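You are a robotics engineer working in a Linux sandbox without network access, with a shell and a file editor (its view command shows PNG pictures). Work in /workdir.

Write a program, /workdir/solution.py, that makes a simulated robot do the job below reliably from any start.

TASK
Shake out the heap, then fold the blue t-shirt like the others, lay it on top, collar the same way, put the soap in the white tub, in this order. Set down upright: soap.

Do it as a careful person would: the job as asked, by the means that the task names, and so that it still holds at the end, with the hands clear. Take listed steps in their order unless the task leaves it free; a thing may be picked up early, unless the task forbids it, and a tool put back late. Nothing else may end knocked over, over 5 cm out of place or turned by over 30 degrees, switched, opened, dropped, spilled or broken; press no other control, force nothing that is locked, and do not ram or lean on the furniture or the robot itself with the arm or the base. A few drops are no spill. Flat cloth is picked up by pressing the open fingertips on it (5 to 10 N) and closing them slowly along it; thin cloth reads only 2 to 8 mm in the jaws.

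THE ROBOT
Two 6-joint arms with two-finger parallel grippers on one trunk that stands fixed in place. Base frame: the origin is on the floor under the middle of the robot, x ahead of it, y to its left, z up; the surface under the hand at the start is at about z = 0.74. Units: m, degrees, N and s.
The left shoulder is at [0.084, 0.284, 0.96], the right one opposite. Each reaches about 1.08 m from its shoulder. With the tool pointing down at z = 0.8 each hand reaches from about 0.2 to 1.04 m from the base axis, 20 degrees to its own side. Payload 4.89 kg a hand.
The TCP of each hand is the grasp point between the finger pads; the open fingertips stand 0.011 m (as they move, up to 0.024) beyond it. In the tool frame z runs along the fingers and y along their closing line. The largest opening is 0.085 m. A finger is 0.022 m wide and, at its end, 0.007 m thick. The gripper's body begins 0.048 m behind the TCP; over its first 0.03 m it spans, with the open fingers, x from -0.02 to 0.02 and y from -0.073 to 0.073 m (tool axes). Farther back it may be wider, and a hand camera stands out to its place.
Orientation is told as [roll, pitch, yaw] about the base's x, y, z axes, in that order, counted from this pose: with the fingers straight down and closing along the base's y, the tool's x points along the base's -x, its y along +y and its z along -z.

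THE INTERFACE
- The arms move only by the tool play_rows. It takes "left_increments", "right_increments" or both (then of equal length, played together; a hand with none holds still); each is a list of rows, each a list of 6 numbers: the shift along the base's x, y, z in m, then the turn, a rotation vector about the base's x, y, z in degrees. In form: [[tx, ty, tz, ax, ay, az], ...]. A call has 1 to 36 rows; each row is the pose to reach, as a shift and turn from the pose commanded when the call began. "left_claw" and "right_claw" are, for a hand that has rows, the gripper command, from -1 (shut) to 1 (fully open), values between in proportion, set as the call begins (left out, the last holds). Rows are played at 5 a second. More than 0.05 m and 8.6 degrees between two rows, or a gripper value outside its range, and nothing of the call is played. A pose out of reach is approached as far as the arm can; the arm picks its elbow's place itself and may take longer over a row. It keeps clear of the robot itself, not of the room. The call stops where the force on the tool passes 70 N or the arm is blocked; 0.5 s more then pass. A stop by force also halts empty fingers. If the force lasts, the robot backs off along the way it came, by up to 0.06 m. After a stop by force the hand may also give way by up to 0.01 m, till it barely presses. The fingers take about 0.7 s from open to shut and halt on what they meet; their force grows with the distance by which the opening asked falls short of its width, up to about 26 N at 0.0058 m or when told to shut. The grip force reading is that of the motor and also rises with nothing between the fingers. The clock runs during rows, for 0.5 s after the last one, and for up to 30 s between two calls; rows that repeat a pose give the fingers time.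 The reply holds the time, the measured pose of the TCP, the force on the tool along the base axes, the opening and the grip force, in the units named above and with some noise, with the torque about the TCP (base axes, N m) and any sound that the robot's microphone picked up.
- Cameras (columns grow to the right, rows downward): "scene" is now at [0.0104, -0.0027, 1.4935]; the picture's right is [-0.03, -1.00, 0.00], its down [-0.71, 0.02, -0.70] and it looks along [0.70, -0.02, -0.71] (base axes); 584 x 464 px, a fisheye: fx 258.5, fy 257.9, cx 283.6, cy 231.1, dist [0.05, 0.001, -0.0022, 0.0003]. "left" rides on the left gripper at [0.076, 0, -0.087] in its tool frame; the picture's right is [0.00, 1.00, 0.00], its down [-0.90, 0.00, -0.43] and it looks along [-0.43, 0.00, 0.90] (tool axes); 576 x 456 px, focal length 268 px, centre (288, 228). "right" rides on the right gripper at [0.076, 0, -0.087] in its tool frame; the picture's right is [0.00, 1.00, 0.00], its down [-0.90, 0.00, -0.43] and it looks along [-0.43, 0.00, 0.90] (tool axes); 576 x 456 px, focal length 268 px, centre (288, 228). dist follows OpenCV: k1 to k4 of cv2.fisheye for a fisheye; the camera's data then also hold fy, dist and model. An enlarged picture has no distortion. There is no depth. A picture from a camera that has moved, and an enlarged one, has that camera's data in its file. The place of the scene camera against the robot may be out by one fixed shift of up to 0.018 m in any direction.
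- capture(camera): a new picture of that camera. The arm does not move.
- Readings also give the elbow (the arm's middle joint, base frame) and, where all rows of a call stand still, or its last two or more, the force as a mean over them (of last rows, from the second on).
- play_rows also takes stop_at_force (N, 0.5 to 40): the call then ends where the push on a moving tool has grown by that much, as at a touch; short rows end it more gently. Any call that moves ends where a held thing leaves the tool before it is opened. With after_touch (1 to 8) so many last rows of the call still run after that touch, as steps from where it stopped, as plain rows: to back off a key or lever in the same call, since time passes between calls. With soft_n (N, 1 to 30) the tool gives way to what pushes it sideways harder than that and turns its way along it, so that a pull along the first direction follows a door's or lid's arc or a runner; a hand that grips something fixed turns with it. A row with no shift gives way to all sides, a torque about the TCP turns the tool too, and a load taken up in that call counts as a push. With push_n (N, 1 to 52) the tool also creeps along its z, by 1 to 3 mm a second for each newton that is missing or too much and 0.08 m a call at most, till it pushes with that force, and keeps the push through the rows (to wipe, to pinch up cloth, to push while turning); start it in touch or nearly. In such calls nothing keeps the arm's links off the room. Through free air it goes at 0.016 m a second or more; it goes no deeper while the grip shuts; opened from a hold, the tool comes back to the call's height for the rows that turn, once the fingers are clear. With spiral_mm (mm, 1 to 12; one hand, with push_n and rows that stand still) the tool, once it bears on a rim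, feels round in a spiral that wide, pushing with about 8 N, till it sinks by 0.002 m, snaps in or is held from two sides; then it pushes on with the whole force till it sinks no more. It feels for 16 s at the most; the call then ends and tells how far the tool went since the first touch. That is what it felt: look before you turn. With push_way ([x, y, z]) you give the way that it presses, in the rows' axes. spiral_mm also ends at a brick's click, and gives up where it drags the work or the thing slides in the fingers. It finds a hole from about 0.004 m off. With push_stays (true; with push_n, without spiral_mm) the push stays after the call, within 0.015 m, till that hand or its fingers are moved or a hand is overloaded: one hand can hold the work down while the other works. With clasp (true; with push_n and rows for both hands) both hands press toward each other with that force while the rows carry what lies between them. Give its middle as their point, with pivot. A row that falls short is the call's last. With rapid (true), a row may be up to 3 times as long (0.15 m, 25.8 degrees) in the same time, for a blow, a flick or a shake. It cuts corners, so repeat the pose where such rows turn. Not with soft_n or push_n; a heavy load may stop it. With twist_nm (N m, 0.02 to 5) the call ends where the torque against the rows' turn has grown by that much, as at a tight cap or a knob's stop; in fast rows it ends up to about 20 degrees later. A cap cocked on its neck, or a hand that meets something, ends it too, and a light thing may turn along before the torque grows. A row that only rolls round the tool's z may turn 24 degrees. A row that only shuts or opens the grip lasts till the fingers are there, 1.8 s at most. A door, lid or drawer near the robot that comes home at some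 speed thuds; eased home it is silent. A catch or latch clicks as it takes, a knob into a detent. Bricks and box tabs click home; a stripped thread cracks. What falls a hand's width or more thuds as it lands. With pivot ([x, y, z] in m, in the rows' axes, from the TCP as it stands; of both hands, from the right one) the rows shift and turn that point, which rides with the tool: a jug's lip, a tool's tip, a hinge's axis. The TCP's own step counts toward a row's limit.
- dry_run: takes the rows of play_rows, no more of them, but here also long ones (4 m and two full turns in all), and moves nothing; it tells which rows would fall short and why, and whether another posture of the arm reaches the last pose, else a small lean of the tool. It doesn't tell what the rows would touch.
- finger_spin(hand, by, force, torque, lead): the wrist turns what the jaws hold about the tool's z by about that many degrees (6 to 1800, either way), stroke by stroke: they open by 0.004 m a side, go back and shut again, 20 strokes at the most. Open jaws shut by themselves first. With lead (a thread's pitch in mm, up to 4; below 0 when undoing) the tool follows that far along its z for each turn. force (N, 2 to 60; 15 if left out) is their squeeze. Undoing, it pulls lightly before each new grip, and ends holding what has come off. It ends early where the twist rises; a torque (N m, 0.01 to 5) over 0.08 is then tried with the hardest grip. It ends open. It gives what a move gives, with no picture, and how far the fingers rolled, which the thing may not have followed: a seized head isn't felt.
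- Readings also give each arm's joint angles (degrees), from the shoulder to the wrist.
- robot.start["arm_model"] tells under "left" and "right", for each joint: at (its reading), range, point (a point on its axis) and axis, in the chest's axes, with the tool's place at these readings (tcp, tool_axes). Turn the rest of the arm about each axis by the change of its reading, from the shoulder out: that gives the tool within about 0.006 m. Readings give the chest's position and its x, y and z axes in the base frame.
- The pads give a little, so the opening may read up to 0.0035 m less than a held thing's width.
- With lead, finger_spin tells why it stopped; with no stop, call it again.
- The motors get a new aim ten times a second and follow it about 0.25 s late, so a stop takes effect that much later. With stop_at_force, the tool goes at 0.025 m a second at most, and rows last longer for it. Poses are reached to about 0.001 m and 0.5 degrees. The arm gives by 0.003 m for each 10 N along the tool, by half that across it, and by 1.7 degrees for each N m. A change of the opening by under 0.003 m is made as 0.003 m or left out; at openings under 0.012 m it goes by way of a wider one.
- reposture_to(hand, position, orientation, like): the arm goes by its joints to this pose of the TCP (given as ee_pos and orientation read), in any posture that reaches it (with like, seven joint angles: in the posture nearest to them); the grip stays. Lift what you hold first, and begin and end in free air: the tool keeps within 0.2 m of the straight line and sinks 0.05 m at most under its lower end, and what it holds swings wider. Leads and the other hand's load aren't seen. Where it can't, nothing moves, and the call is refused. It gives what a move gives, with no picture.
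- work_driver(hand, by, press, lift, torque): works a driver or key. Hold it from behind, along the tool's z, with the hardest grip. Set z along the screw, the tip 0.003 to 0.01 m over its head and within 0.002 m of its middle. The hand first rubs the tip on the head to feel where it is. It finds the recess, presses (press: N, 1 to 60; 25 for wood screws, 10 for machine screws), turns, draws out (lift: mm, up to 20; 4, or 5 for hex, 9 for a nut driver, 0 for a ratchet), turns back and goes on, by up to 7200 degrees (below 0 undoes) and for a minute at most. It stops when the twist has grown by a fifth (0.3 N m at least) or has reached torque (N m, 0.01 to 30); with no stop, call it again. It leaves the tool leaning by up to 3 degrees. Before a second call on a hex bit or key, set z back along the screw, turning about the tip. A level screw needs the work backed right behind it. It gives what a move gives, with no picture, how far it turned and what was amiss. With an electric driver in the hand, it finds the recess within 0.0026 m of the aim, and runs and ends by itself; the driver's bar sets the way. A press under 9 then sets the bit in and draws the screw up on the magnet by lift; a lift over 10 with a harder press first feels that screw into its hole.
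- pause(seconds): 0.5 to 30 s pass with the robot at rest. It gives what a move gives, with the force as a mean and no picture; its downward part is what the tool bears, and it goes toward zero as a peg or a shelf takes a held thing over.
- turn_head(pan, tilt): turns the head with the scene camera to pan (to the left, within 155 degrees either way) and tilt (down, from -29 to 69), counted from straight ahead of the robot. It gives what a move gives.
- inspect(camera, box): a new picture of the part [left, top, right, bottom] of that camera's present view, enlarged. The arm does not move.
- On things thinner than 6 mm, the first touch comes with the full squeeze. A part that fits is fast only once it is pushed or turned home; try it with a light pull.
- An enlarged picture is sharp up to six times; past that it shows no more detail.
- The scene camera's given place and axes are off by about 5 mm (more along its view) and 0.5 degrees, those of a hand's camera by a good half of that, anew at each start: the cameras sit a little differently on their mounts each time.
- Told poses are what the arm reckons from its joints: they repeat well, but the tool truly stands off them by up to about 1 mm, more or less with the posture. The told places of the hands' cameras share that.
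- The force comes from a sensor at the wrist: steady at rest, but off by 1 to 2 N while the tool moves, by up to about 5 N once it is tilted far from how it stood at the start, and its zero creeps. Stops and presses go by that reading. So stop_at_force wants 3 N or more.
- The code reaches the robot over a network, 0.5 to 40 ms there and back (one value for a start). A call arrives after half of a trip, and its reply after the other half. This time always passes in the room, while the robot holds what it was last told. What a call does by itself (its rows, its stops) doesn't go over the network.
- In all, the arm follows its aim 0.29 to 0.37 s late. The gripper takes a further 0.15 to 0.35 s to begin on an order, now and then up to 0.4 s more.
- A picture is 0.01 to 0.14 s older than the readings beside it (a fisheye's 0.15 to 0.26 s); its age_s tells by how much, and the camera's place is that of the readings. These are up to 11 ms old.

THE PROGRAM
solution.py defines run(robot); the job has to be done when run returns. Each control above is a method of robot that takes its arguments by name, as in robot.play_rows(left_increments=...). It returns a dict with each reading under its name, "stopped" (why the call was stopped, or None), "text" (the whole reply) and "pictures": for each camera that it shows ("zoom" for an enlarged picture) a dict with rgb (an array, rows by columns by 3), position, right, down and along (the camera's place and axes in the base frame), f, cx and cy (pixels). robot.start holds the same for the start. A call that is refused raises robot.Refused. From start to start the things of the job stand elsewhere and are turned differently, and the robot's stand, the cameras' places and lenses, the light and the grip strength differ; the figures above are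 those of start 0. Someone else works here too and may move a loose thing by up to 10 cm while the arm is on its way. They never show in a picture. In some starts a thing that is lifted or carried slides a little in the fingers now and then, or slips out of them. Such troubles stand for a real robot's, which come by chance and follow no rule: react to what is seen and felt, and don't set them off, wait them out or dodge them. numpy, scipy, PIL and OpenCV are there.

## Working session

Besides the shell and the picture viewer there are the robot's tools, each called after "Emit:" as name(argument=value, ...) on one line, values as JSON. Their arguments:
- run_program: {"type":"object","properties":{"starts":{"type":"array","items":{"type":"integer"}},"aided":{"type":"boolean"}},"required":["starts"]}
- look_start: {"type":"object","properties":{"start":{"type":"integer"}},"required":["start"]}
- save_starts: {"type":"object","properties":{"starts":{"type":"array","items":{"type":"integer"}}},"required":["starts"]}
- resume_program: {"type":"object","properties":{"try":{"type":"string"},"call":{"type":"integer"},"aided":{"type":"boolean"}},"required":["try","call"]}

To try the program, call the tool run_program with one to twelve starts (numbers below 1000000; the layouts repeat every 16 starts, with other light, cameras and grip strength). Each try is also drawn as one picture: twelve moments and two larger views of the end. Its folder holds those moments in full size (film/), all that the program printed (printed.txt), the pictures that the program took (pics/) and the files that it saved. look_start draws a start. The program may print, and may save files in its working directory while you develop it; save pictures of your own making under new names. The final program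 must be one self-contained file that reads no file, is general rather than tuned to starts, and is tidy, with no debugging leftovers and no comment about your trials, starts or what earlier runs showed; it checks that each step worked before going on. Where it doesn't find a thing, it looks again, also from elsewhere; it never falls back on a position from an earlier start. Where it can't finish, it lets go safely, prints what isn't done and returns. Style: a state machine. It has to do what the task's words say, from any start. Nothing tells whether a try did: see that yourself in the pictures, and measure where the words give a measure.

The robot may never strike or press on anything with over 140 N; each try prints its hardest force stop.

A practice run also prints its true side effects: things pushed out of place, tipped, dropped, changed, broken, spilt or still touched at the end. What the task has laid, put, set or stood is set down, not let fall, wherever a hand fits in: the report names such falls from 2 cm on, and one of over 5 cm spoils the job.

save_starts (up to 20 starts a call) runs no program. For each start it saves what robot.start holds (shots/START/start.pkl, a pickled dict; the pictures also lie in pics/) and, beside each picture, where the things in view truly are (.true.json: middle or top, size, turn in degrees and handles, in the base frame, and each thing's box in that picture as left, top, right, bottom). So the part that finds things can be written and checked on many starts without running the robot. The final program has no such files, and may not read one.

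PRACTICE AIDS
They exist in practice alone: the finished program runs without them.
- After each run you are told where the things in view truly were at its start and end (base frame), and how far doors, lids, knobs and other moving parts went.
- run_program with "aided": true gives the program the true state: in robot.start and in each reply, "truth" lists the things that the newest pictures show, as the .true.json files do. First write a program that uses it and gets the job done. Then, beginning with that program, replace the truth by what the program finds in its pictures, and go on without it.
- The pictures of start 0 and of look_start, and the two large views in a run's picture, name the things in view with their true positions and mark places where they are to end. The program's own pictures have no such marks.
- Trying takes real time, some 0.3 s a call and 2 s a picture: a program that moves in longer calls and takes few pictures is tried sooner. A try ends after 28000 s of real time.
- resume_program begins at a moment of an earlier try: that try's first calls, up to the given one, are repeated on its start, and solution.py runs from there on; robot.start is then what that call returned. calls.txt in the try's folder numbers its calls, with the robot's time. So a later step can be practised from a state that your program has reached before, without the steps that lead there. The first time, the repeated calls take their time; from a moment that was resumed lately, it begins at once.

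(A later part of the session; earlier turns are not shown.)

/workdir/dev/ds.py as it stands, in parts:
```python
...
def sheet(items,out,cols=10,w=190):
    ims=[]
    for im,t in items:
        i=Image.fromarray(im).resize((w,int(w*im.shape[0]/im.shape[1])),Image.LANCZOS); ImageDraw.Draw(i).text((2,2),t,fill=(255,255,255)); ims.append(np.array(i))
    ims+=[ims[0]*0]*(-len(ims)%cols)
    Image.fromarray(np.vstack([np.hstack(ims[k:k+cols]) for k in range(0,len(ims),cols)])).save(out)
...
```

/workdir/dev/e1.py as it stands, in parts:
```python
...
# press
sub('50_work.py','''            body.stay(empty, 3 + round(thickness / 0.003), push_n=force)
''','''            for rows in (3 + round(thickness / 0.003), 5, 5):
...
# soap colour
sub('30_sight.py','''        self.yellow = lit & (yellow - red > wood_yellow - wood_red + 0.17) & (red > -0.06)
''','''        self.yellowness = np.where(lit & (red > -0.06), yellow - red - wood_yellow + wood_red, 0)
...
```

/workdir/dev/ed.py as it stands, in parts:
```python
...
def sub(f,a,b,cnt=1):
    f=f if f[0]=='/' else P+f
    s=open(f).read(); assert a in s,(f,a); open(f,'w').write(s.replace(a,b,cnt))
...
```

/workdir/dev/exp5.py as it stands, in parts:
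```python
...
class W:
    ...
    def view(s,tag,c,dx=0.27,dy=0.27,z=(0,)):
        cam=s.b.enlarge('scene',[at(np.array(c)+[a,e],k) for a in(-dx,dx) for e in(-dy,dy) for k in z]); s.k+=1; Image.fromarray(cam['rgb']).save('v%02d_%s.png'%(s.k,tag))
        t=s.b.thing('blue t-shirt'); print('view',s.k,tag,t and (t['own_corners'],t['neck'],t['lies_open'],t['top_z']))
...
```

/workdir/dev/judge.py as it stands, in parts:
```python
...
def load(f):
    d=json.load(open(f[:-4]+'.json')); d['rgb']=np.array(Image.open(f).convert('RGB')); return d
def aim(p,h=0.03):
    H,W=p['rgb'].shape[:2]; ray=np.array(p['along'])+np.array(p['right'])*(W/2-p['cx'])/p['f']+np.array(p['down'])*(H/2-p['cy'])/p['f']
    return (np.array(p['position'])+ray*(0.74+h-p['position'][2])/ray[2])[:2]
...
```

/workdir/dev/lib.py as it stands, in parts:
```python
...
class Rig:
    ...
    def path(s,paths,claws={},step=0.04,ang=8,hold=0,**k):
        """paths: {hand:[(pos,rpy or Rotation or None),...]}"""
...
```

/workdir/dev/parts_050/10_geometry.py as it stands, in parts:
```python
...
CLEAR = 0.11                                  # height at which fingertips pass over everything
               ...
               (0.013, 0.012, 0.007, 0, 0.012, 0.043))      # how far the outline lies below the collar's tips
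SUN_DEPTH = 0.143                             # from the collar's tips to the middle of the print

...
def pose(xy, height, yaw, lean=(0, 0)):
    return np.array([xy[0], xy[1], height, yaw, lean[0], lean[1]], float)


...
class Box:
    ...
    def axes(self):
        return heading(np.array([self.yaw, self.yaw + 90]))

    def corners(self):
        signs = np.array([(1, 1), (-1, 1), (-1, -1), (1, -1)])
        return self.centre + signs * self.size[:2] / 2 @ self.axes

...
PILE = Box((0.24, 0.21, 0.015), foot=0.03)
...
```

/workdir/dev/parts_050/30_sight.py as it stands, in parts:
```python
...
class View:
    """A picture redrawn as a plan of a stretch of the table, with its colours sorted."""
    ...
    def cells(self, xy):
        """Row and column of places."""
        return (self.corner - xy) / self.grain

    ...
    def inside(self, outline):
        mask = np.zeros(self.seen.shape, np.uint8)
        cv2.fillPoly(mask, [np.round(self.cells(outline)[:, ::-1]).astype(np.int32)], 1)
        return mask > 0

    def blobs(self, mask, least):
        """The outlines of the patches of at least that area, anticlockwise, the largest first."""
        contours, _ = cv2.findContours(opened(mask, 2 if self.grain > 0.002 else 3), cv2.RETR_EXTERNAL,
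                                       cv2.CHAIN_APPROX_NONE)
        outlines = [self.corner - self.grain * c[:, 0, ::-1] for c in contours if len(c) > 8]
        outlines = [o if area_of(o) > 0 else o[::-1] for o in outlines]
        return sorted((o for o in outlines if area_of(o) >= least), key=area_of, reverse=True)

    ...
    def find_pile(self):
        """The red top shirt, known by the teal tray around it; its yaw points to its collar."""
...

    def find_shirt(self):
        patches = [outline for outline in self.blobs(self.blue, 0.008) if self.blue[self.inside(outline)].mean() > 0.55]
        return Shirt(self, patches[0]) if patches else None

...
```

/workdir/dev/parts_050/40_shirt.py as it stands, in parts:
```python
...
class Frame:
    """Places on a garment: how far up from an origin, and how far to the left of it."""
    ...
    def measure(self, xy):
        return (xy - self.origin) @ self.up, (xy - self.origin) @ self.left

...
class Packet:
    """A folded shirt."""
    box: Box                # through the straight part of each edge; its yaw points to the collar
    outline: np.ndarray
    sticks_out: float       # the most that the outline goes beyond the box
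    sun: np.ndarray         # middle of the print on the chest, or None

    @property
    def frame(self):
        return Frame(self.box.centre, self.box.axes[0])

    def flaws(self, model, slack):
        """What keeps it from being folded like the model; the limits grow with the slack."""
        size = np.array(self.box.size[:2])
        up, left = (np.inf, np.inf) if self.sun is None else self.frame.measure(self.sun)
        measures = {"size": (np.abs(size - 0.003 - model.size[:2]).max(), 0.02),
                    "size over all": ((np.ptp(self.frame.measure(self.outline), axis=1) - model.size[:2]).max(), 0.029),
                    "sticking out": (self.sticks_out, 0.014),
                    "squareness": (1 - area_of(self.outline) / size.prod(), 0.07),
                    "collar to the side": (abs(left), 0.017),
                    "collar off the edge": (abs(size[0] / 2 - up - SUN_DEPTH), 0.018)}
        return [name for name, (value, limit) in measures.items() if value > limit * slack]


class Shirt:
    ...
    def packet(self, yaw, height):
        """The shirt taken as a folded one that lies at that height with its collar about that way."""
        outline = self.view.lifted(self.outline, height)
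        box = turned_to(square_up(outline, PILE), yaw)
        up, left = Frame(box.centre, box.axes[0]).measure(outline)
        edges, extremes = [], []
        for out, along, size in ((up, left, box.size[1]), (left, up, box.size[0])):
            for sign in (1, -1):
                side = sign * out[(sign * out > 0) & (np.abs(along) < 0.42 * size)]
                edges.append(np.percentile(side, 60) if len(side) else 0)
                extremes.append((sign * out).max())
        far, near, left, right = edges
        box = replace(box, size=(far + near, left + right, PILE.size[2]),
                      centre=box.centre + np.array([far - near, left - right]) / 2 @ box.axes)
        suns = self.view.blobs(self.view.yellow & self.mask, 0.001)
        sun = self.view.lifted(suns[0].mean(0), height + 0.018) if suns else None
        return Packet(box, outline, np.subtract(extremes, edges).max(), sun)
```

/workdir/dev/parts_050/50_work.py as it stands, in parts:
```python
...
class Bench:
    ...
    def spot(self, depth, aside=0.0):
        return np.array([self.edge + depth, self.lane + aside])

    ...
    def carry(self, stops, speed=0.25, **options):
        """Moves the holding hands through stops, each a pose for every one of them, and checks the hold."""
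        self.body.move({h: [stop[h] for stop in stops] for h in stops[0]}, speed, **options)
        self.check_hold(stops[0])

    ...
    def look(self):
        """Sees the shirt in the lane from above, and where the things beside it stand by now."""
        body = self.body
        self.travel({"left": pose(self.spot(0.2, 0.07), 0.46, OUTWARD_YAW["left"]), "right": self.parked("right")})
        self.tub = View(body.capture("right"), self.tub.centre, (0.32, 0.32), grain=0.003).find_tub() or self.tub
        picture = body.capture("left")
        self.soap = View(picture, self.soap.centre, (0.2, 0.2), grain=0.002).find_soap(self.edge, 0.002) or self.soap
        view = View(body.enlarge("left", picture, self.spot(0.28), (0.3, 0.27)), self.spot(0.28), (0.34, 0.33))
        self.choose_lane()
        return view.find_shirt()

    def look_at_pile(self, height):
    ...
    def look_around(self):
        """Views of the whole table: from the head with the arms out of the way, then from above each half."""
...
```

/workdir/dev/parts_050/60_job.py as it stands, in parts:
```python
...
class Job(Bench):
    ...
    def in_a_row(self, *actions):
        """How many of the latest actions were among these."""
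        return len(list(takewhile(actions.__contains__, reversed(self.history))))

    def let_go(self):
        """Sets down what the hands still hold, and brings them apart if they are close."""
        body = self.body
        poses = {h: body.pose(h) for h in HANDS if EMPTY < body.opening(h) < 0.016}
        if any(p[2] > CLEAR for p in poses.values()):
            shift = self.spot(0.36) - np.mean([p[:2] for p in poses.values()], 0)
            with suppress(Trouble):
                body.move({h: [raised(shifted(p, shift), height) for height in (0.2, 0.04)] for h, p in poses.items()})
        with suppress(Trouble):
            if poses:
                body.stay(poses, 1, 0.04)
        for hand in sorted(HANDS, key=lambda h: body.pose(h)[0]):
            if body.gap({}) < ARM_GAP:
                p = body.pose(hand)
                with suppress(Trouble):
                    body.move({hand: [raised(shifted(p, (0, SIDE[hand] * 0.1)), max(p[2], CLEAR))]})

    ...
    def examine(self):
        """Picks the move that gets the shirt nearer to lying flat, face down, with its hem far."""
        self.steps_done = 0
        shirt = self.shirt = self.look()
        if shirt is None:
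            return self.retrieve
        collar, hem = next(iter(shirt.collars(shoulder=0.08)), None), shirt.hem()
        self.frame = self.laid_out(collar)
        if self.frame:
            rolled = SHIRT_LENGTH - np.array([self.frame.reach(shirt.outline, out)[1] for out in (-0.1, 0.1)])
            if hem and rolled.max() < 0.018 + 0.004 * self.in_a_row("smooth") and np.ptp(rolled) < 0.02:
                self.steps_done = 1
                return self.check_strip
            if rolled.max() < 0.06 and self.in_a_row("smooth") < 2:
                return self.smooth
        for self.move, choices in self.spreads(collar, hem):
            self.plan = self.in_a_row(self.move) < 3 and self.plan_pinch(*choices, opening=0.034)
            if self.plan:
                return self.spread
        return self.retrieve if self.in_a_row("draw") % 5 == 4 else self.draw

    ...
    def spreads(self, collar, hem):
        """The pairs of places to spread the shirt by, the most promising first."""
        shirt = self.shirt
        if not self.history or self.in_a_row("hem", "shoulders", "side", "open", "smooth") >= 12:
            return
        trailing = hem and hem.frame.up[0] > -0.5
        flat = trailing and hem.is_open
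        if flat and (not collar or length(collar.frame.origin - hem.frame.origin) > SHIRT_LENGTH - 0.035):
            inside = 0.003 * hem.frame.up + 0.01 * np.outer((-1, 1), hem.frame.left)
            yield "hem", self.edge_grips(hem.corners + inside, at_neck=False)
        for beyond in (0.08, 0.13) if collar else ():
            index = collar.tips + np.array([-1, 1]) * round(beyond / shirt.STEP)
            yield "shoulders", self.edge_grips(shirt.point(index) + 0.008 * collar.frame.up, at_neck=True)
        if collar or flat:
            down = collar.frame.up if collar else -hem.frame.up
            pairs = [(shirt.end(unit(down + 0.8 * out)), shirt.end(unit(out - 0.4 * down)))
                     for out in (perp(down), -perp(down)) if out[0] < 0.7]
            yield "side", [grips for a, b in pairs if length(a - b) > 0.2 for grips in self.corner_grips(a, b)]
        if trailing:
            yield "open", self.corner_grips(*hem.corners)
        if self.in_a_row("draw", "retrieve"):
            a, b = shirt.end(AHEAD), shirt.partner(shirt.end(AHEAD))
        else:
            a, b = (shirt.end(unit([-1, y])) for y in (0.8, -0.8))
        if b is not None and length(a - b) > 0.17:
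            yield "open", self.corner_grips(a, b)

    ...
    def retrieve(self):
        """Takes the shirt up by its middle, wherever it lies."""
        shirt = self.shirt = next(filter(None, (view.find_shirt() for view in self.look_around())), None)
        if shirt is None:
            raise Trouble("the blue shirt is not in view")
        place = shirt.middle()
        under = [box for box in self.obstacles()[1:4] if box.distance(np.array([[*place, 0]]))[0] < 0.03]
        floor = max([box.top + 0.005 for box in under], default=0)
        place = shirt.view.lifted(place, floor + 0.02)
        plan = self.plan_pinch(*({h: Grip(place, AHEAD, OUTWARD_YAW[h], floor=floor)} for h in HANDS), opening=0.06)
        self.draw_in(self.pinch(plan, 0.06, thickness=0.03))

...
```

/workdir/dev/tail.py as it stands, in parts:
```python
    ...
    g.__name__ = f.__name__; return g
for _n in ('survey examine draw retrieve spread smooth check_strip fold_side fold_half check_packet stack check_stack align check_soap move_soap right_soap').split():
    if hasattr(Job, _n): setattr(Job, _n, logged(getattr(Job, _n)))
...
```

```bash
cd /workdir/runs; for d in 049_start* 050_start*; do echo "$d: $(grep -a '^Action' $d/printed.txt | awk '{printf "%s ", $3}' | sed 's/fold_side/fs/g; s/fold_half/fh/g; s/move_soap/soap/g; s/shoulders/sh/g' | cut -c1-260)  [$(tail -1 $d/calls.txt | cut -d' ' -f1-3)]"; done; cat ../dev/replay.py; cat ../dev/tail.py; cat ../dev/ds.py
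```

```text
049_start1000: draw open open open draw open side sh hem smooth fs fs fh stack soap   [201 402.2 s]
049_start1001: draw draw open open sh hem sh hem sh hem smooth sh hem open draw draw open hem smooth fs fs fh stack retrieve open open sh hem smooth fs fs fh stack soap   [431 878.1 s]
049_start1002: draw open draw open sh sh hem open hem sh hem smooth fs fs fh stack soap   [230 465.8 s]
049_start1003: draw open open open sh hem smooth fs fs fh retrieve draw open open open draw draw open draw draw open sh hem smooth fs fs fh stack soap   [371 738.6 s]
049_start1004: draw open open side sh hem smooth fs fs fh stack soap soap   [181 342.4 s]
049_start1005: draw open open side sh hem fs fs fh stack soap soap   [176 329.5 s]
049_start1006: draw open open open sh hem smooth fs fs fh stack retrieve draw open side open sh hem smooth fs fs fh stack soap soap   [336 661.2 s]
049_start1007: draw draw open open side draw draw draw open draw open draw open sh sh sh sh sh sh sh sh sh sh sh draw open open open side open sh hem fs fs fs draw draw draw open sh hem smooth fs fs fh stack soap soap   [641 1322.2 s]
049_start1008: draw open open open draw draw open hem sh hem fs fs fh stack soap   [212 418.2 s]
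049_start1009: draw open open sh hem fs fs fh stack soap   [147 283.3 s]
049_start1010: draw draw open sh draw open open open hem open hem smooth fs fs fh stack retrieve open sh open sh hem smooth fs fs fh stack soap soap   [388 751.0 s]
049_start1011: draw open side hem fs fs fh stack soap soap   [151 286.2 s]
050_start1012: draw draw open sh hem smooth fs fs fh stack soap soap   [162 315.0 s]
050_start1013: draw open open sh hem smooth fs fs fh stack soap soap   [164 302.6 s]
050_start1014: draw draw retrieve retrieve retrieve retrieve retrieve retrieve retrieve retrieve retrieve retrieve retrieve retrieve retrieve retrieve retrieve retrieve retrieve retrieve retrieve retrieve retrieve retrieve retrieve retrieve   [725 1044.1 s]
050_start1015: draw sh open open sh hem smooth fs fs fh stack soap   [173 322.1 s]
050_start1016: draw open open open hem smooth fs fs fh stack soap   [151 282.3 s]
050_start1017: draw draw draw open side sh hem smooth fs fs fh stack soap   [177 343.6 s]
050_start1018: draw open open open sh hem smooth fs fs fh stack soap   [164 323.0 s]
050_start1019: draw open open open hem smooth fs fs fh stack soap   [151 291.3 s]
050_start1020: draw open draw open open open sh hem smooth fs fs fh stack soap soap soap soap   [230 436.6 s]
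050_start1021: draw open draw open sh hem smooth fs fs fh stack soap soap   [175 323.3 s]
050_start1022: draw open open open sh hem smooth fs fs fh stack soap soap   [179 340.6 s]
050_start1023: draw draw draw draw open open sh hem fs fs fh stack soap soap   [200 381.9 s]
from judge import *
def looks(d):
    zs=sorted(glob.glob(d+'/pics/*_zoom.png'),key=lambda f:int(f.split('/')[-1].split('_')[0]))
    return [(int(z.split('/')[-1].split('_')[0]),load(z)) for z in zs]
if __name__=='__main__':
    d=f'/workdir/runs/{sys.argv[1]}'; items=[]
    for n,p in looks(d):
        if abs(p['right'][0])<0.5: continue
        c=np.array(p['position'][:2])+[0.07,0]; c=np.array([p['position'][0]+0.08,p['position'][1]-0.146])
        items.append((m.View(p,c,(0.34,0.33)).rgb,str(n)))
    a,b=(int(x) for x in sys.argv[2:4]); sheet(items[a:b],'/workdir/dev/v/'+sys.argv[4]+'.png',8,235)
# ---- development only
import sys, os, re, time, pickle, traceback
from PIL import Image
SHIRT_AREA = 0.181
DEV = dict(n=0, k=0, truth={}, pic=None, t0=time.time())
def truth(name='blue t-shirt'): return DEV['truth'].get(name)
def startno(): return int(re.search(r'start(\d+)', os.getcwd()).group(1))
_call = Body.call
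def call(s, name, **k):
    r = _call(s, name, **k); DEV['n'] += 1
    for t in r.get('truth') or []: DEV['truth'][t['name']] = t
    for p in (r.get('pictures') or {}).values(): DEV['pic'] = p
    extra = [l for l in r['text'].split('\n') if not l.startswith(('left_', 'right_', 'chest', 'head', 'time_s', 'left joints', 'right joints', 'stops so'))]
    if name in ('play_rows', 'pause'):
        f = lambda h: '%s(%.3f %.3f %.3f|%.0f %.0f %.0f) F%.0f,%.0f,%.0f o%.1f' % (h[0], *s.pose(h), *s.now[h + '_wrist_force'], s.opening(h) * 1000)
        print('  #%d t%.0f' % (DEV['n'], s.now['time_s']), *[f(h) for h in HANDS if h + '_increments' in k], *extra)
    return r
Body.call = call
_rows = Body.rows
def rows(s, paths, speed):
    r = _rows(s, paths, speed); g = min(s.gap(dict(zip(paths, x))) for x in r[::2])
    if g < 0.03: print('  gap %.3f' % g)
    return r
Body.rows = rows
def keep(job, tag, view=None, pic=None):
    DEV['k'] += 1; name = 'v%02d_%s' % (DEV['k'], tag)
    Image.fromarray(view.rgb if view else pic['rgb']).save(name + '.png')
    t = truth(); print('PIC', name, 'call', DEV['n'], t and (t['own_corners'], t['neck'], t['lies_open'], t['top_z']))
    if view: pickle.dump(dict(cam=DEV['pic'], E=job.edge, yc=job.lane, truth=t, state={k: (vars(v) if isinstance(v, Box) else v) for k, v in vars(job).items() if k in ('edge', 'lane', 'pile', 'tub', 'soap', 'history')} | ({'frame': (job.frame.origin, job.frame.up)} if job.frame else {})), open(name + '.pkl', 'wb'))
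def side_view(job, tag, centre, half=0.25):
    keep(job, tag, pic=job.body.enlarge('scene', job.body.capture('scene'), np.array(centre), (half, half)))
_look = Bench.look
def look(s, *a, **k):
    sh = _look(s, *a, **k)
    if sh is None: print('  no shirt'); return sh
    keep(s, s.history[-1] if s.history else 'heap', sh.view)
    hem = sh.hem(); print('  lane %.3f' % s.lane, 'hem', hem and (hem.corners.round(2).tolist(), bool(hem.is_open)), 'collar', [c.frame.origin.round(2).tolist() for c in sh.collars(0.08)[:1]], 'print', sh.shows_print, 'tub', s.tub.centre.round(3), 'soap', s.soap.centre.round(3), 'open %.2f' % (area_of(sh.outline) / SHIRT_AREA))
    if s.frame is not None and DEV.get('state') == 'check_strip': print('SPAN', ' '.join('%.2f:(%.3f %.3f)' % (u, *s.frame.span(sh.outline, u)) for u in (0.05, 0.12, 0.2, 0.3, 0.4, 0.46)), 'len %.3f' % s.frame.reach(sh.outline, 0)[1])
    return sh
Bench.look = look
_lp = Bench.look_at_pile
def look_at_pile(s, height):
    v = _lp(s, height)
    if DEV['state'] == 'check_stack': keep(s, 'pile', v); side_view(s, 'pileside', s.pile.centre, 0.17)
    else: b = v.find_pile(); print('  pile', s.pile.centre.round(3), b and (b.centre.round(3), np.round(b.size, 3), round(b.yaw, 1)))
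    return v
_sh = Job.see_hem
def see_hem(s, place):
    r = _sh(s, place); print('  see_hem', place.round(3), r is not None and (r - place).round(3)); return r
Job.see_hem = see_hem
Bench.look_at_pile = look_at_pile
_flaws = Packet.flaws
def flaws(s, model, slack):
    size = np.array(s.box.size[:2]); sun = s.sun is not None and np.array(s.frame.measure(s.sun))
    print('PACKET size', size.round(3), 'model', np.round(model.size[:2], 3), 'out %.3f fill %.3f' % (s.sticks_out, area_of(s.outline) / size.prod()), 'sun', sun is not False and np.round([size[0] / 2 - sun[0], sun[1]], 3),
          'offset', ((s.box.centre - model.centre) @ model.axes.T).round(3), 'turn %.1f' % (s.box.yaw - model.yaw))
    return _flaws(s, model, slack)
Packet.flaws = flaws
def logged(f):
    def g(s): DEV['state'] = f.__name__; print('STATE', f.__name__, s.move if f.__name__ == 'spread' else '', 't%.0f real %.0f call %d' % (s.body.now['time_s'], time.time() - DEV['t0'], DEV['n'])); return f(s)
    g.__name__ = f.__name__; return g
for _n in ('survey examine draw retrieve spread smooth check_strip fold_side fold_half check_packet stack check_stack align check_soap move_soap right_soap').split():
    if hasattr(Job, _n): setattr(Job, _n, logged(getattr(Job, _n)))
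_comb = Bench.comb
def comb(s, ways, *a, **k):
    if DEV.get('state') in DEV.get('watch', ()):
        side_view(s, 'held_' + DEV['state'], np.mean([s.body.pose(h)[:2] for h in ways], 0) - [0.05, 0], 0.22)
    return _comb(s, ways, *a, **k)
Bench.comb = comb
def restore(robot, path):
    if 'left_ee_pos' not in robot.start: robot.start.update(robot.pause(seconds=0.5))
    if 'arm_model' not in robot.start: robot.start['arm_model'] = pickle.load(open('/workdir/shots/0/start.pkl', 'rb'))['arm_model']
    job = Job(robot)
    for k, v in pickle.load(open(path, 'rb'))['state'].items(): setattr(job, k, Box(**v) if isinstance(v, dict) else Frame(*v) if k == 'frame' else v)
    return job
def go(job, state):
    job.survey = lambda: state
    job.run()
def main(robot): Job(robot).run()
def run(robot):
    sys.stdout = open('log.txt', 'w', buffering=1)
    try: main(robot)
    except Exception: traceback.print_exc(file=sys.stdout)
    print('END real %.0f' % (time.time() - DEV['t0']))
import sys,glob,pickle,re; sys.path.insert(0,'/workdir/dev')
import numpy as np, cv2
from PIL import Image, ImageDraw
import sol as m
def files(runs): return [f for r in runs for f in sorted(glob.glob(f'/workdir/runs/{r}_start*/v*.pkl')) if not re.search('pile|fold_half',f)]
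def shirt(f):
    d=pickle.load(open(f,'rb'))
    if not isinstance(d,dict) or 'cam' not in d or d['cam'] is None: return None,None
    return m.View(d['cam'],(d['E']+0.28,d['yc']),(0.34,0.33)).find_shirt(),d
def tag(f): return f.split('start')[1][:-4].replace('/v',':')
def sheet(items,out,cols=10,w=190):
    ims=[]
    for im,t in items:
        i=Image.fromarray(im).resize((w,int(w*im.shape[0]/im.shape[1])),Image.LANCZOS); ImageDraw.Draw(i).text((2,2),t,fill=(255,255,255)); ims.append(np.array(i))
    ims+=[ims[0]*0]*(-len(ims)%cols)
    Image.fromarray(np.vstack([np.hstack(ims[k:k+cols]) for k in range(0,len(ims),cols)])).save(out)
def px(v,p): return tuple(int(x) for x in v.cells(np.array(p))[::-1])
```

```bash
cd /workdir/runs; grep -a -H "left the tool\|does not hold the cloth" 0[234]*_start*/log.txt 2>/dev/null | grep -av "^[^:]*:  #" | cut -c1-140; echo; sed -n 11,30p 050_start1014/calls.txt | tr '\n' ';'; cd ../dev; python3 replay.py 050_start1014 0 4 b
```

```text
020_start11/log.txt:spread: a hand does not hold the cloth
020_start2/log.txt:spread: a hand does not hold the cloth
020_start2/log.txt:spread: a hand does not hold the cloth
020_start7/log.txt:spread: a hand does not hold the cloth
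020_start9/log.txt:spread: a hand does not hold the cloth
025_start7/log.txt:    raise Trouble("a hand does not hold the cloth")
025_start7/log.txt:<run_path>.Trouble: a hand does not hold the cloth
027_start7/log.txt:fold_half: a hand does not hold the cloth
027_start7/log.txt:fold_half: a hand does not hold the cloth
027_start7/log.txt:fold_half: a hand does not hold the cloth
027_start7/log.txt:fold_half: a hand does not hold the cloth
031_start48/log.txt:fold_side: a hand does not hold the cloth
031_start59/log.txt:spread: a hand does not hold the cloth
036_start214/log.txt:spread: a move ended early: stopped in row 5 (right hand): the held thing left the tool; the commanded pose is now the 
036_start220/log.txt:spread: a move ended early: stopped in row 4 (left hand): the held thing left the tool; the commanded pose is now the m
042_start328/log.txt:move_soap: a move ended early: stopped in row 9 (left hand): the held thing left the tool; the commanded pose is now th
044_start415/log.txt:spread: a move ended early: stopped in row 12 (right hand): the held thing left the tool; the commanded pose is now the

11 11.2 s play_rows;12 13.5 s play_rows;13 15.1 s play_rows;14 18.0 s play_rows;15 20.2 s play_rows;16 22.8 s play_rows;17 28.7 s play_rows;18 30.8 s play_rows;19 33.2 s play_rows;20 33.2 s capture;21 33.3 s capture;22 33.4 s inspect;23 36.9 s play_rows;24 39.2 s play_rows;25 44.8 s play_rows;26 47.2 s play_rows;27 49.7 s play_rows;28 53.9 s play_rows;29 55.9 s play_rows;30 55.9 s capture;
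```

View /workdir/dev/v/b.png

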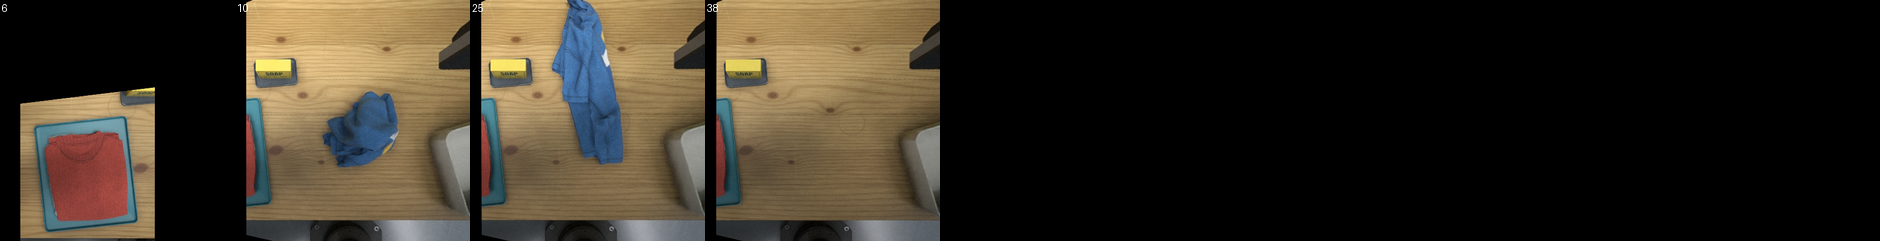

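```bash
cd /workdir/dev; cat > t_out.py <<'EOF'
from judge import *
rows=[]
for run in sys.argv[1:]:
  for d in sorted(glob.glob(f'/workdir/runs/{run}_start*')):
    if d.endswith('1014'): continue
    zs=sorted(glob.glob(d+'/pics/*_zoom.png'),key=lambda f:int(f.split('/')[-1].split('_')[0]))
    zs=[z for z in zs if abs(json.load(open(z[:-4]+'.json'))['right'][0])>0.5]
    try:
        last=load(zs[-1]); c=aim(last)
        pile=next(filter(None,(m.View(load(z),c,(0.25,0.25),m.PILE.foot,0.001).find_pile() for z in zs[-2::-1])))
        v=m.View(last,pile.centre,(0.2,0.2),pile.top+0.006,0.001); s=v.find_shirt(); p=s.packet(pile.yaw,v.height)
    except Exception as e: print(d,'skip'); continue
    up,left=p.frame.measure(p.outline); res=[]
    for out,along,size in ((up,left,p.box.size[1]),(left,up,p.box.size[0])):
        for sign in (1,-1):
            side=sign*out[(sign*out>0)&(np.abs(along)<0.42*size)]
            res.append((sign*out).max()-np.percentile(side,25))
    pu,pl=m.Frame(pile.centre,pile.axes[0]).measure(p.outline)
    beyond=[pu.max()-pile.size[0]/2,-pu.min()-pile.size[0]/2,pl.max()-pile.size[1]/2,-pl.min()-pile.size[1]/2]
    im=v.rgb.copy(); cv2.polylines(im,[np.round(v.cells(pile.corners())[:,::-1]).astype(np.int32)],True,(255,255,255),1)
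    rows.append((max(res[1:]),d.split('/')[-1],p.sticks_out,np.round(res,3),np.round(beyond,3),im))
rows.sort(key=lambda r:-r[0])
for r in rows: print(r[1],'%.3f'%r[2],r[3],r[4])
sheet([(r[5],r[1]) for r in rows[:12]],'/workdir/dev/v/a.png',4,450)
EOF
python3 t_out.py 042 043 044 049 050
```

```text
/workdir/runs/042_start320 skip
/workdir/runs/042_start321 skip
/workdir/runs/042_start322 skip
/workdir/runs/042_start323 skip
/workdir/runs/042_start324 skip
/workdir/runs/042_start325 skip
/workdir/runs/042_start326 skip
/workdir/runs/042_start327 skip
/workdir/runs/042_start328 skip
/workdir/runs/042_start329 skip
/workdir/runs/042_start330 skip
/workdir/runs/042_start331 skip
/workdir/runs/043_start328 skip
/workdir/runs/044_start407 skip
/workdir/runs/044_start414 skip
/workdir/runs/044_start415 skip
044_start401 0.013 [0.011 0.004 0.02  0.01 ] [ 0.014 -0.002  0.009  0.008]
044_start410 0.008 [0.009 0.007 0.009 0.014] [ 0.009 -0.001  0.015  0.015]
050_start1018 0.007 [0.011 0.004 0.004 0.014] [ 0.01  -0.002  0.006  0.016]
044_start411 0.011 [0.003 0.004 0.013 0.009] [ 0.008 -0.002 -0.004  0.018]
049_start1002 0.010 [0.006 0.004 0.012 0.004] [0.003 0.    0.007 0.007]
049_start1000 0.007 [0.01  0.002 0.009 0.003] [ 0.008 -0.003  0.007 -0.001]
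049_start1004 0.006 [0.007 0.003 0.009 0.007] [ 0.004 -0.001  0.015  0.012]
050_start1012 0.006 [0.009 0.003 0.007 0.008] [ 0.006 -0.     0.005  0.009]
049_start1007 0.006 [0.007 0.006 0.001 0.008] [ 0.006 -0.001 -0.001  0.01 ]
049_start1009 0.007 [0.01  0.006 0.008 0.003] [ 0.01  -0.001  0.003  0.011]
044_start412 0.011 [0.012 0.003 0.005 0.008] [ 0.011 -0.001  0.001  0.007]
049_start1003 0.005 [0.006 0.005 0.004 0.008] [ 0.015 -0.004 -0.003  0.019]
049_start1011 0.008 [0.011 0.003 0.007 0.007] [ 0.009  0.001  0.016 -0.001]
044_start406 0.005 [0.008 0.003 0.005 0.007] [ 0.011 -0.001  0.007  0.005]
049_start1006 0.009 [0.012 0.003 0.005 0.007] [ 0.012 -0.002  0.001  0.006]
044_start403 0.007 [0.01  0.004 0.007 0.003] [0.002 0.002 0.016 0.01 ]
050_start1013 0.008 [0.012 0.004 0.006 0.004] [0.012 0.    0.008 0.012]
050_start1020 0.010 [0.013 0.006 0.004 0.005] [ 0.012 -0.002  0.005  0.004]
049_start1010 0.008 [0.014 0.004 0.006 0.003] [ 0.01  -0.001  0.012  0.013]
050_start1019 0.009 [0.012 0.005 0.006 0.003] [0.016 0.    0.    0.013]
050_start1015 0.008 [0.009 0.003 0.003 0.005] [0.008 0.    0.005 0.009]
049_start1008 0.003 [0.003 0.005 0.003 0.005] [0.001 0.006 0.004 0.009]
050_start1016 0.002 [0.005 0.005 0.003 0.002] [0.004 0.005 0.002 0.012]
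044_start404 0.006 [0.008 0.002 0.004 0.005] [0.005 0.003 0.003 0.001]
050_start1023 0.007 [0.011 0.002 0.004 0.005] [ 0.007  0.003 -0.002  0.009]
049_start1001 0.005 [0.006 0.004 0.005 0.004] [ 0.005 -0.001 -0.001  0.001]
050_start1022 0.008 [0.013 0.002 0.004 0.003] [ 0.014 -0.    -0.008  0.006]
050_start1021 0.008 [0.01  0.004 0.004 0.003] [ 0.012 -0.001  0.006  0.007]
050_start1017 0.009 [0.013 0.002 0.002 0.004] [ 0.014 -0.004  0.007  0.006]
044_start400 0.005 [0.005 0.003 0.002 0.004] [0.006 0.003 0.002 0.011]
049_start1005 0.003 [0.005 0.003 0.004 0.003] [ 0.004 -0.001  0.006  0.007]
044_start409 0.009 [0.011 0.003 0.003 0.003] [ 0.009 -0.001 -0.003  0.008]
```

```bash
cd /workdir/runs; grep -a -n -B12 -A10 "^spread: a move ended early" 044_start415/log.txt | cut -c1-200; cd ../dev; cat ed.py; grep -n "def draw_in" -A14 parts/60_job.py
```

```text
97-  #93 t214 l(0.661 0.020 0.581|-6 14 -9) F0,-1,-0 o3.5
98-  #94 t221 l(0.970 0.100 0.024|-6 11 -4) F1,-0,-0 o3.5
99-  #95 t223 l(0.970 0.100 0.024|-6 11 -4) F0,-0,0 o44.7
100-STATE examine  t223 real 2467 call 95
101-  #96 t226 l(0.701 0.090 0.461|-90 -0 0) F1,-0,-0 o84.8 r(0.689 -0.344 0.420|90 0 0) F-0,-0,0 o85.3
102-PIC v08_draw call 99 None
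103-  lane 0.020 hem None collar [] print False tub [ 0.689 -0.364] soap [0.927 0.261] open 0.38
104-STATE spread open t226 real 2474 call 99
105-  #100 t230 l(1.022 0.093 0.013|5 36 3) F-1,0,2 o34.0 r(0.726 -0.061 0.009|81 0 -0) F-0,-0,1 o34.0
106-  #101 t232 l(1.024 0.093 0.012|5 36 3) F-1,-0,6 o34.0 r(0.727 -0.060 0.005|81 0 0) F-0,0,6 o34.5
107-  #102 t234 l(1.025 0.092 0.013|5 36 3) F0,-1,8 o2.5 r(0.726 -0.061 0.005|81 0 0) F-1,-1,6 o1.3
108-  #103 t238 l(0.601 0.189 0.575|68 -0 -0) F1,-0,-1 o2.5 r(0.602 -0.148 0.578|144 0 -0) F0,-0,-0 o0.0 stopped in row 12 (right hand): the held thing left the tool; the commanded pose is now the mea
109:spread: a move ended early: stopped in row 12 (right hand): the held thing left the tool; the commanded pose is now the measured one
110-  #104 t241 l(0.862 0.020 0.040|68 -0 -0) F0,0,-0 o2.5
111-  #105 t242 l(0.862 0.020 0.040|68 -0 -0) F1,0,-0 o40.5
112-STATE examine  t242 real 2617 call 105
113-  #106 t245 l(0.702 0.090 0.460|-90 0 -0) F1,-0,-0 o85.3 r(0.689 -0.344 0.420|90 -0 -0) F-0,0,0 o85.3
114-PIC v09_open call 109 None
115-  lane 0.020 hem None collar [] print True tub [ 0.689 -0.364] soap [0.927 0.26 ] open 0.23
116-STATE draw  t245 real 2626 call 109
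117-  #110 t249 l(0.643 0.151 0.011|-34 -0 0) F1,-0,0 o45.2 r(0.689 -0.343 0.420|90 0 0) F0,-0,0 o45.2
118-  #111 t252 l(0.644 0.151 0.002|-34 0 0) F0,1,6 o45.5
119-  #112 t257 l(0.645 0.151 0.004|-34 0 0) F2,1,7 o6.0
P='/workdir/dev/parts/'
def sub(f,a,b,cnt=1):
    f=f if f[0]=='/' else P+f
    s=open(f).read(); assert a in s,(f,a); open(f,'w').write(s.replace(a,b,cnt))
def between(f,a,b,new):
    f=f if f[0]=='/' else P+f
    s=open(f).read(); i=s.index(a); j=s.index(b,i) if b else len(s); open(f,'w').write(s[:i]+new+s[j:])
187:    def draw_in(self, holds):
188-        """Shakes the shirt from one hand and draws it onto the table over the edge."""
189-        (hand, held), = holds.items()
190-        high = {hand: pose(self.spot(0.16), 0.58, held[3])}
191-        self.carry([{hand: raised(held, 0.16 + 2.2 * max(0, abs(held[1] - self.lane) - 0.15))}, high], 0.4)
192-        self.shake(high)
193-        far = self.spot(min(0.56, 1.04 - self.edge), SIDE[hand] * 0.03)
194-        end = self.spot(min(0.56, 0.97 - self.edge), SIDE[hand] * 0.08)
195-        way = [(self.spot(-0.05), 0.56), (self.spot(-0.05), 0.2), (self.spot(0.06), 0.06), (far, 0.04), (end, 0.025)]
196-        self.carry([{hand: pose(place, height, held[3])} for place, height in way], [0.3, 0.4, 0.25, 0.25, 0.25])
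197-        self.body.stay([hand], 1, 0.045)
198-
199-    def spread(self):
200-        """Shakes the shirt out between two corners and draws it flat onto the table over the edge."""
201-        held = self.pinch(self.plan, 0.034, thickness=0.01)
```

```bash
cd /workdir/dev; cat > /tmp/e.py <<'EOF'
import sys; sys.path.insert(0,'/workdir/dev')
from ed import *
sub('60_job.py','"""Shakes the shirt from one hand and draws it onto the table over the edge."""','"""Shakes the shirt from one hand and lays it along the lane; it stays above the table in case it slips."""')
sub('60_job.py','''        way = [(self.spot(-0.05), 0.56), (self.spot(-0.05), 0.2), (self.spot(0.06), 0.06), (far, 0.04), (end, 0.025)]
        self.carry([{hand: pose(place, height, held[3])} for place, height in way], [0.3, 0.4, 0.25, 0.25, 0.25])
''','''        way = [(self.spot(0.06), 0.64), (far, 0.04), (end, 0.025)]
        self.carry([{hand: pose(place, height, held[3])} for place, height in way])
''')
sub('60_job.py','"""Takes the shirt up by its middle, wherever it lies."""','"""Takes the shirt up by its middle, wherever on the table it lies."""')
sub('60_job.py','(view.find_shirt() for view in self.look_around())','(view.find_shirt(self.edge) for view in self.look_around())')
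sub('60_job.py','the blue shirt is not in view','the blue shirt is not to be seen on the table')
sub('60_job.py','''        if shirt is None:
            return self.retrieve
        collar''','''        if shirt is None:
            return self.retrieve if self.in_a_row("retrieve") < 6 else None
        collar''')
sub('60_job.py','"""Sets down what the hands still hold, and brings them apart if they are close."""','"""Sets down what the hands still hold, well in from the table\'s edge, and parts them if they are close."""')
sub('60_job.py','''        if any(p[2] > CLEAR for p in poses.values()):
            shift = self.spot(0.36) -''','''        if any(p[2] > 0.085 or p[0] < self.edge for p in poses.values()):
            shift = self.spot(0.44) -''')
sub('30_sight.py','''    def find_shirt(self):
        patches = [outline for outline in self.blobs(self.blue, 0.008) if self.blue[self.inside(outline)].mean() > 0.55]
''','''    def find_shirt(self, beyond=0.0):
        """As much of the blue shirt as lies farther out than that x."""
        blue = self.blue & (self.xy[..., 0] > beyond)
        patches = [outline for outline in self.blobs(blue, 0.008) if blue[self.inside(outline)].mean() > 0.55]
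''')
sub('50_work.py','        return view.find_shirt()\n','        return view.find_shirt(self.edge - 0.025)\n')
sub('40_shirt.py','sticks_out: float       # the most that the outline goes beyond the box','sticks_out: float       # the most that any part juts out of its edge')
sub('40_shirt.py','edges, extremes = [], []','edges, juts = [], []')
sub('40_shirt.py','''                edges.append(np.percentile(side, 60) if len(side) else 0)
                extremes.append((sign * out).max())
''','''                foot, edge = np.percentile(side, [25, 60]) if len(side) else (0, 0)
                edges.append(edge)
                juts.append((sign * out).max() - foot)
''')
sub('40_shirt.py','np.subtract(extremes, edges).max(), sun)','max(juts[0] - COLLAR_JUT, *juts[1:]), sun)')
sub('40_shirt.py','(self.sticks_out, 0.014)','(self.sticks_out, 0.012)')
sub('10_geometry.py','SUN_DEPTH = 0.143 ','COLLAR_JUT = 0.006                            # by this the collar\'s tips stand out on a neatly folded shirt\nSUN_DEPTH = 0.143 ')
EOF
python3 /tmp/e.py && python3 build.py final && diff solution_050.py ../solution.py; awk 'length>120' ../solution.py
cat > t_pre.py <<'EOF'
from judge import *
for run in sys.argv[1:]:
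  for d in sorted(glob.glob(f'/workdir/runs/{run}_start*')):
    if d.endswith('1014'): continue
    zs=sorted(glob.glob(d+'/pics/*_zoom.png'),key=lambda f:int(f.split('/')[-1].split('_')[0]))
    zs=[z for z in zs if abs(json.load(open(z[:-4]+'.json'))['right'][0])>0.5]
    out=[]
    for z in zs[-5:]:
        p=load(z); c=aim(p); v=m.View(p,c,(0.34,0.33)) if c[1]<0.3 else m.View(p,c,(0.25,0.25),0.051,0.001)
        s=v.find_shirt()
        if s is None: continue
        k=s.packet(0,0.012 if c[1]<0.3 else 0.051)
        if k.box.size[0]<0.3 and k.sun is not None: out.append('%s %.4f'%('lane' if c[1]<0.3 else 'pile',k.sticks_out))
    print(d[-13:],out)
EOF
python3 t_pre.py 049 050
```

```text
37a38
> COLLAR_JUT = 0.006                            # by this the collar's tips stand out on a neatly folded shirt
506,507c507,510
<     def find_shirt(self):
<         patches = [outline for outline in self.blobs(self.blue, 0.008) if self.blue[self.inside(outline)].mean() > 0.55]
---
>     def find_shirt(self, beyond=0.0):
>         """As much of the blue shirt as lies farther out than that x."""
>         blue = self.blue & (self.xy[..., 0] > beyond)
>         patches = [outline for outline in self.blobs(blue, 0.008) if blue[self.inside(outline)].mean() > 0.55]
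593c596
<     sticks_out: float       # the most that the outline goes beyond the box
---
>     sticks_out: float       # the most that any part juts out of its edge
606c609
<                     "sticking out": (self.sticks_out, 0.014),
---
>                     "sticking out": (self.sticks_out, 0.012),
716c719
<         edges, extremes = [], []
---
>         edges, juts = [], []
720,721c723,725
<                 edges.append(np.percentile(side, 60) if len(side) else 0)
<                 extremes.append((sign * out).max())
---
>                 foot, edge = np.percentile(side, [25, 60]) if len(side) else (0, 0)
>                 edges.append(edge)
>                 juts.append((sign * out).max() - foot)
727c731
<         return Packet(box, outline, np.subtract(extremes, edges).max(), sun)
---
>         return Packet(box, outline, max(juts[0] - COLLAR_JUT, *juts[1:]), sun)
908c912
<         return view.find_shirt()
---
>         return view.find_shirt(self.edge - 0.025)
970c974
<         """Sets down what the hands still hold, and brings them apart if they are close."""
---
>         """Sets down what the hands still hold, well in from the table's edge, and parts them if they are close."""
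973,974c977,978
<         if any(p[2] > CLEAR for p in poses.values()):
<             shift = self.spot(0.36) - np.mean([p[:2] for p in poses.values()], 0)
---
>         if any(p[2] > 0.085 or p[0] < self.edge for p in poses.values()):
>             shift = self.spot(0.44) - np.mean([p[:2] for p in poses.values()], 0)
1019c1023
<             return self.retrieve
---
>             return self.retrieve if self.in_a_row("retrieve") < 6 else None
1102,1103c1106,1107
<         """Takes the shirt up by its middle, wherever it lies."""
<         shirt = self.shirt = next(filter(None, (view.find_shirt() for view in self.look_around())), None)
---
>         """Takes the shirt up by its middle, wherever on the table it lies."""
>         shirt = self.shirt = next(filter(None, (view.find_shirt(self.edge) for view in self.look_around())), None)
1105c1109
<             raise Trouble("the blue shirt is not in view")
---
>             raise Trouble("the blue shirt is not to be seen on the table")
1114c1118
<         """Shakes the shirt from one hand and draws it onto the table over the edge."""
---
>         """Shakes the shirt from one hand and lays it along the lane; it stays above the table in case it slips."""
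1121,1122c1125,1126
<         way = [(self.spot(-0.05), 0.56), (self.spot(-0.05), 0.2), (self.spot(0.06), 0.06), (far, 0.04), (end, 0.025)]
<         self.carry([{hand: pose(place, height, held[3])} for place, height in way], [0.3, 0.4, 0.25, 0.25, 0.25])
---
>         way = [(self.spot(0.06), 0.64), (far, 0.04), (end, 0.025)]
>         self.carry([{hand: pose(place, height, held[3])} for place, height in way])
049_start1000 ['lane 0.0042', 'pile 0.0092']
049_start1001 ['lane 0.0047', 'pile 0.0044']
049_start1002 ['lane 0.0043', 'pile 0.0125']
049_start1003 ['lane 0.0076', 'pile 0.0080']
049_start1004 ['lane 0.0083', 'pile 0.0104']
049_start1005 ['lane 0.0032', 'pile 0.0038']
049_start1006 ['lane 0.0044', 'pile 0.0070']
049_start1007 ['lane 0.0107', 'pile 0.0081']
049_start1008 ['lane 0.0041', 'pile 0.0057']
049_start1009 ['lane 0.0073', 'pile 0.0085']
049_start1010 ['lane 0.0055', 'pile 0.0078']
049_start1011 ['lane 0.0055', 'pile 0.0073']
050_start1012 ['lane 0.0069', 'pile 0.0084']
050_start1013 ['lane 0.0060', 'pile 0.0068']
050_start1015 ['lane 0.0093', 'pile 0.0058']
050_start1016 ['lane 0.0048', 'pile 0.0049']
050_start1017 ['lane 0.0060', 'pile 0.0073']
050_start1018 ['lane 0.0135', 'pile 0.0143']
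050_start1019 ['lane 0.0059', 'pile 0.0064']
050_start1020 ['lane 0.0091', 'pile 0.0069']
050_start1021 ['lane 0.0042', 'pile 0.0042']
050_start1022 ['lane 0.0046', 'pile 0.0074']
050_start1023 ['lane 0.0076', 'pile 0.0051']
```

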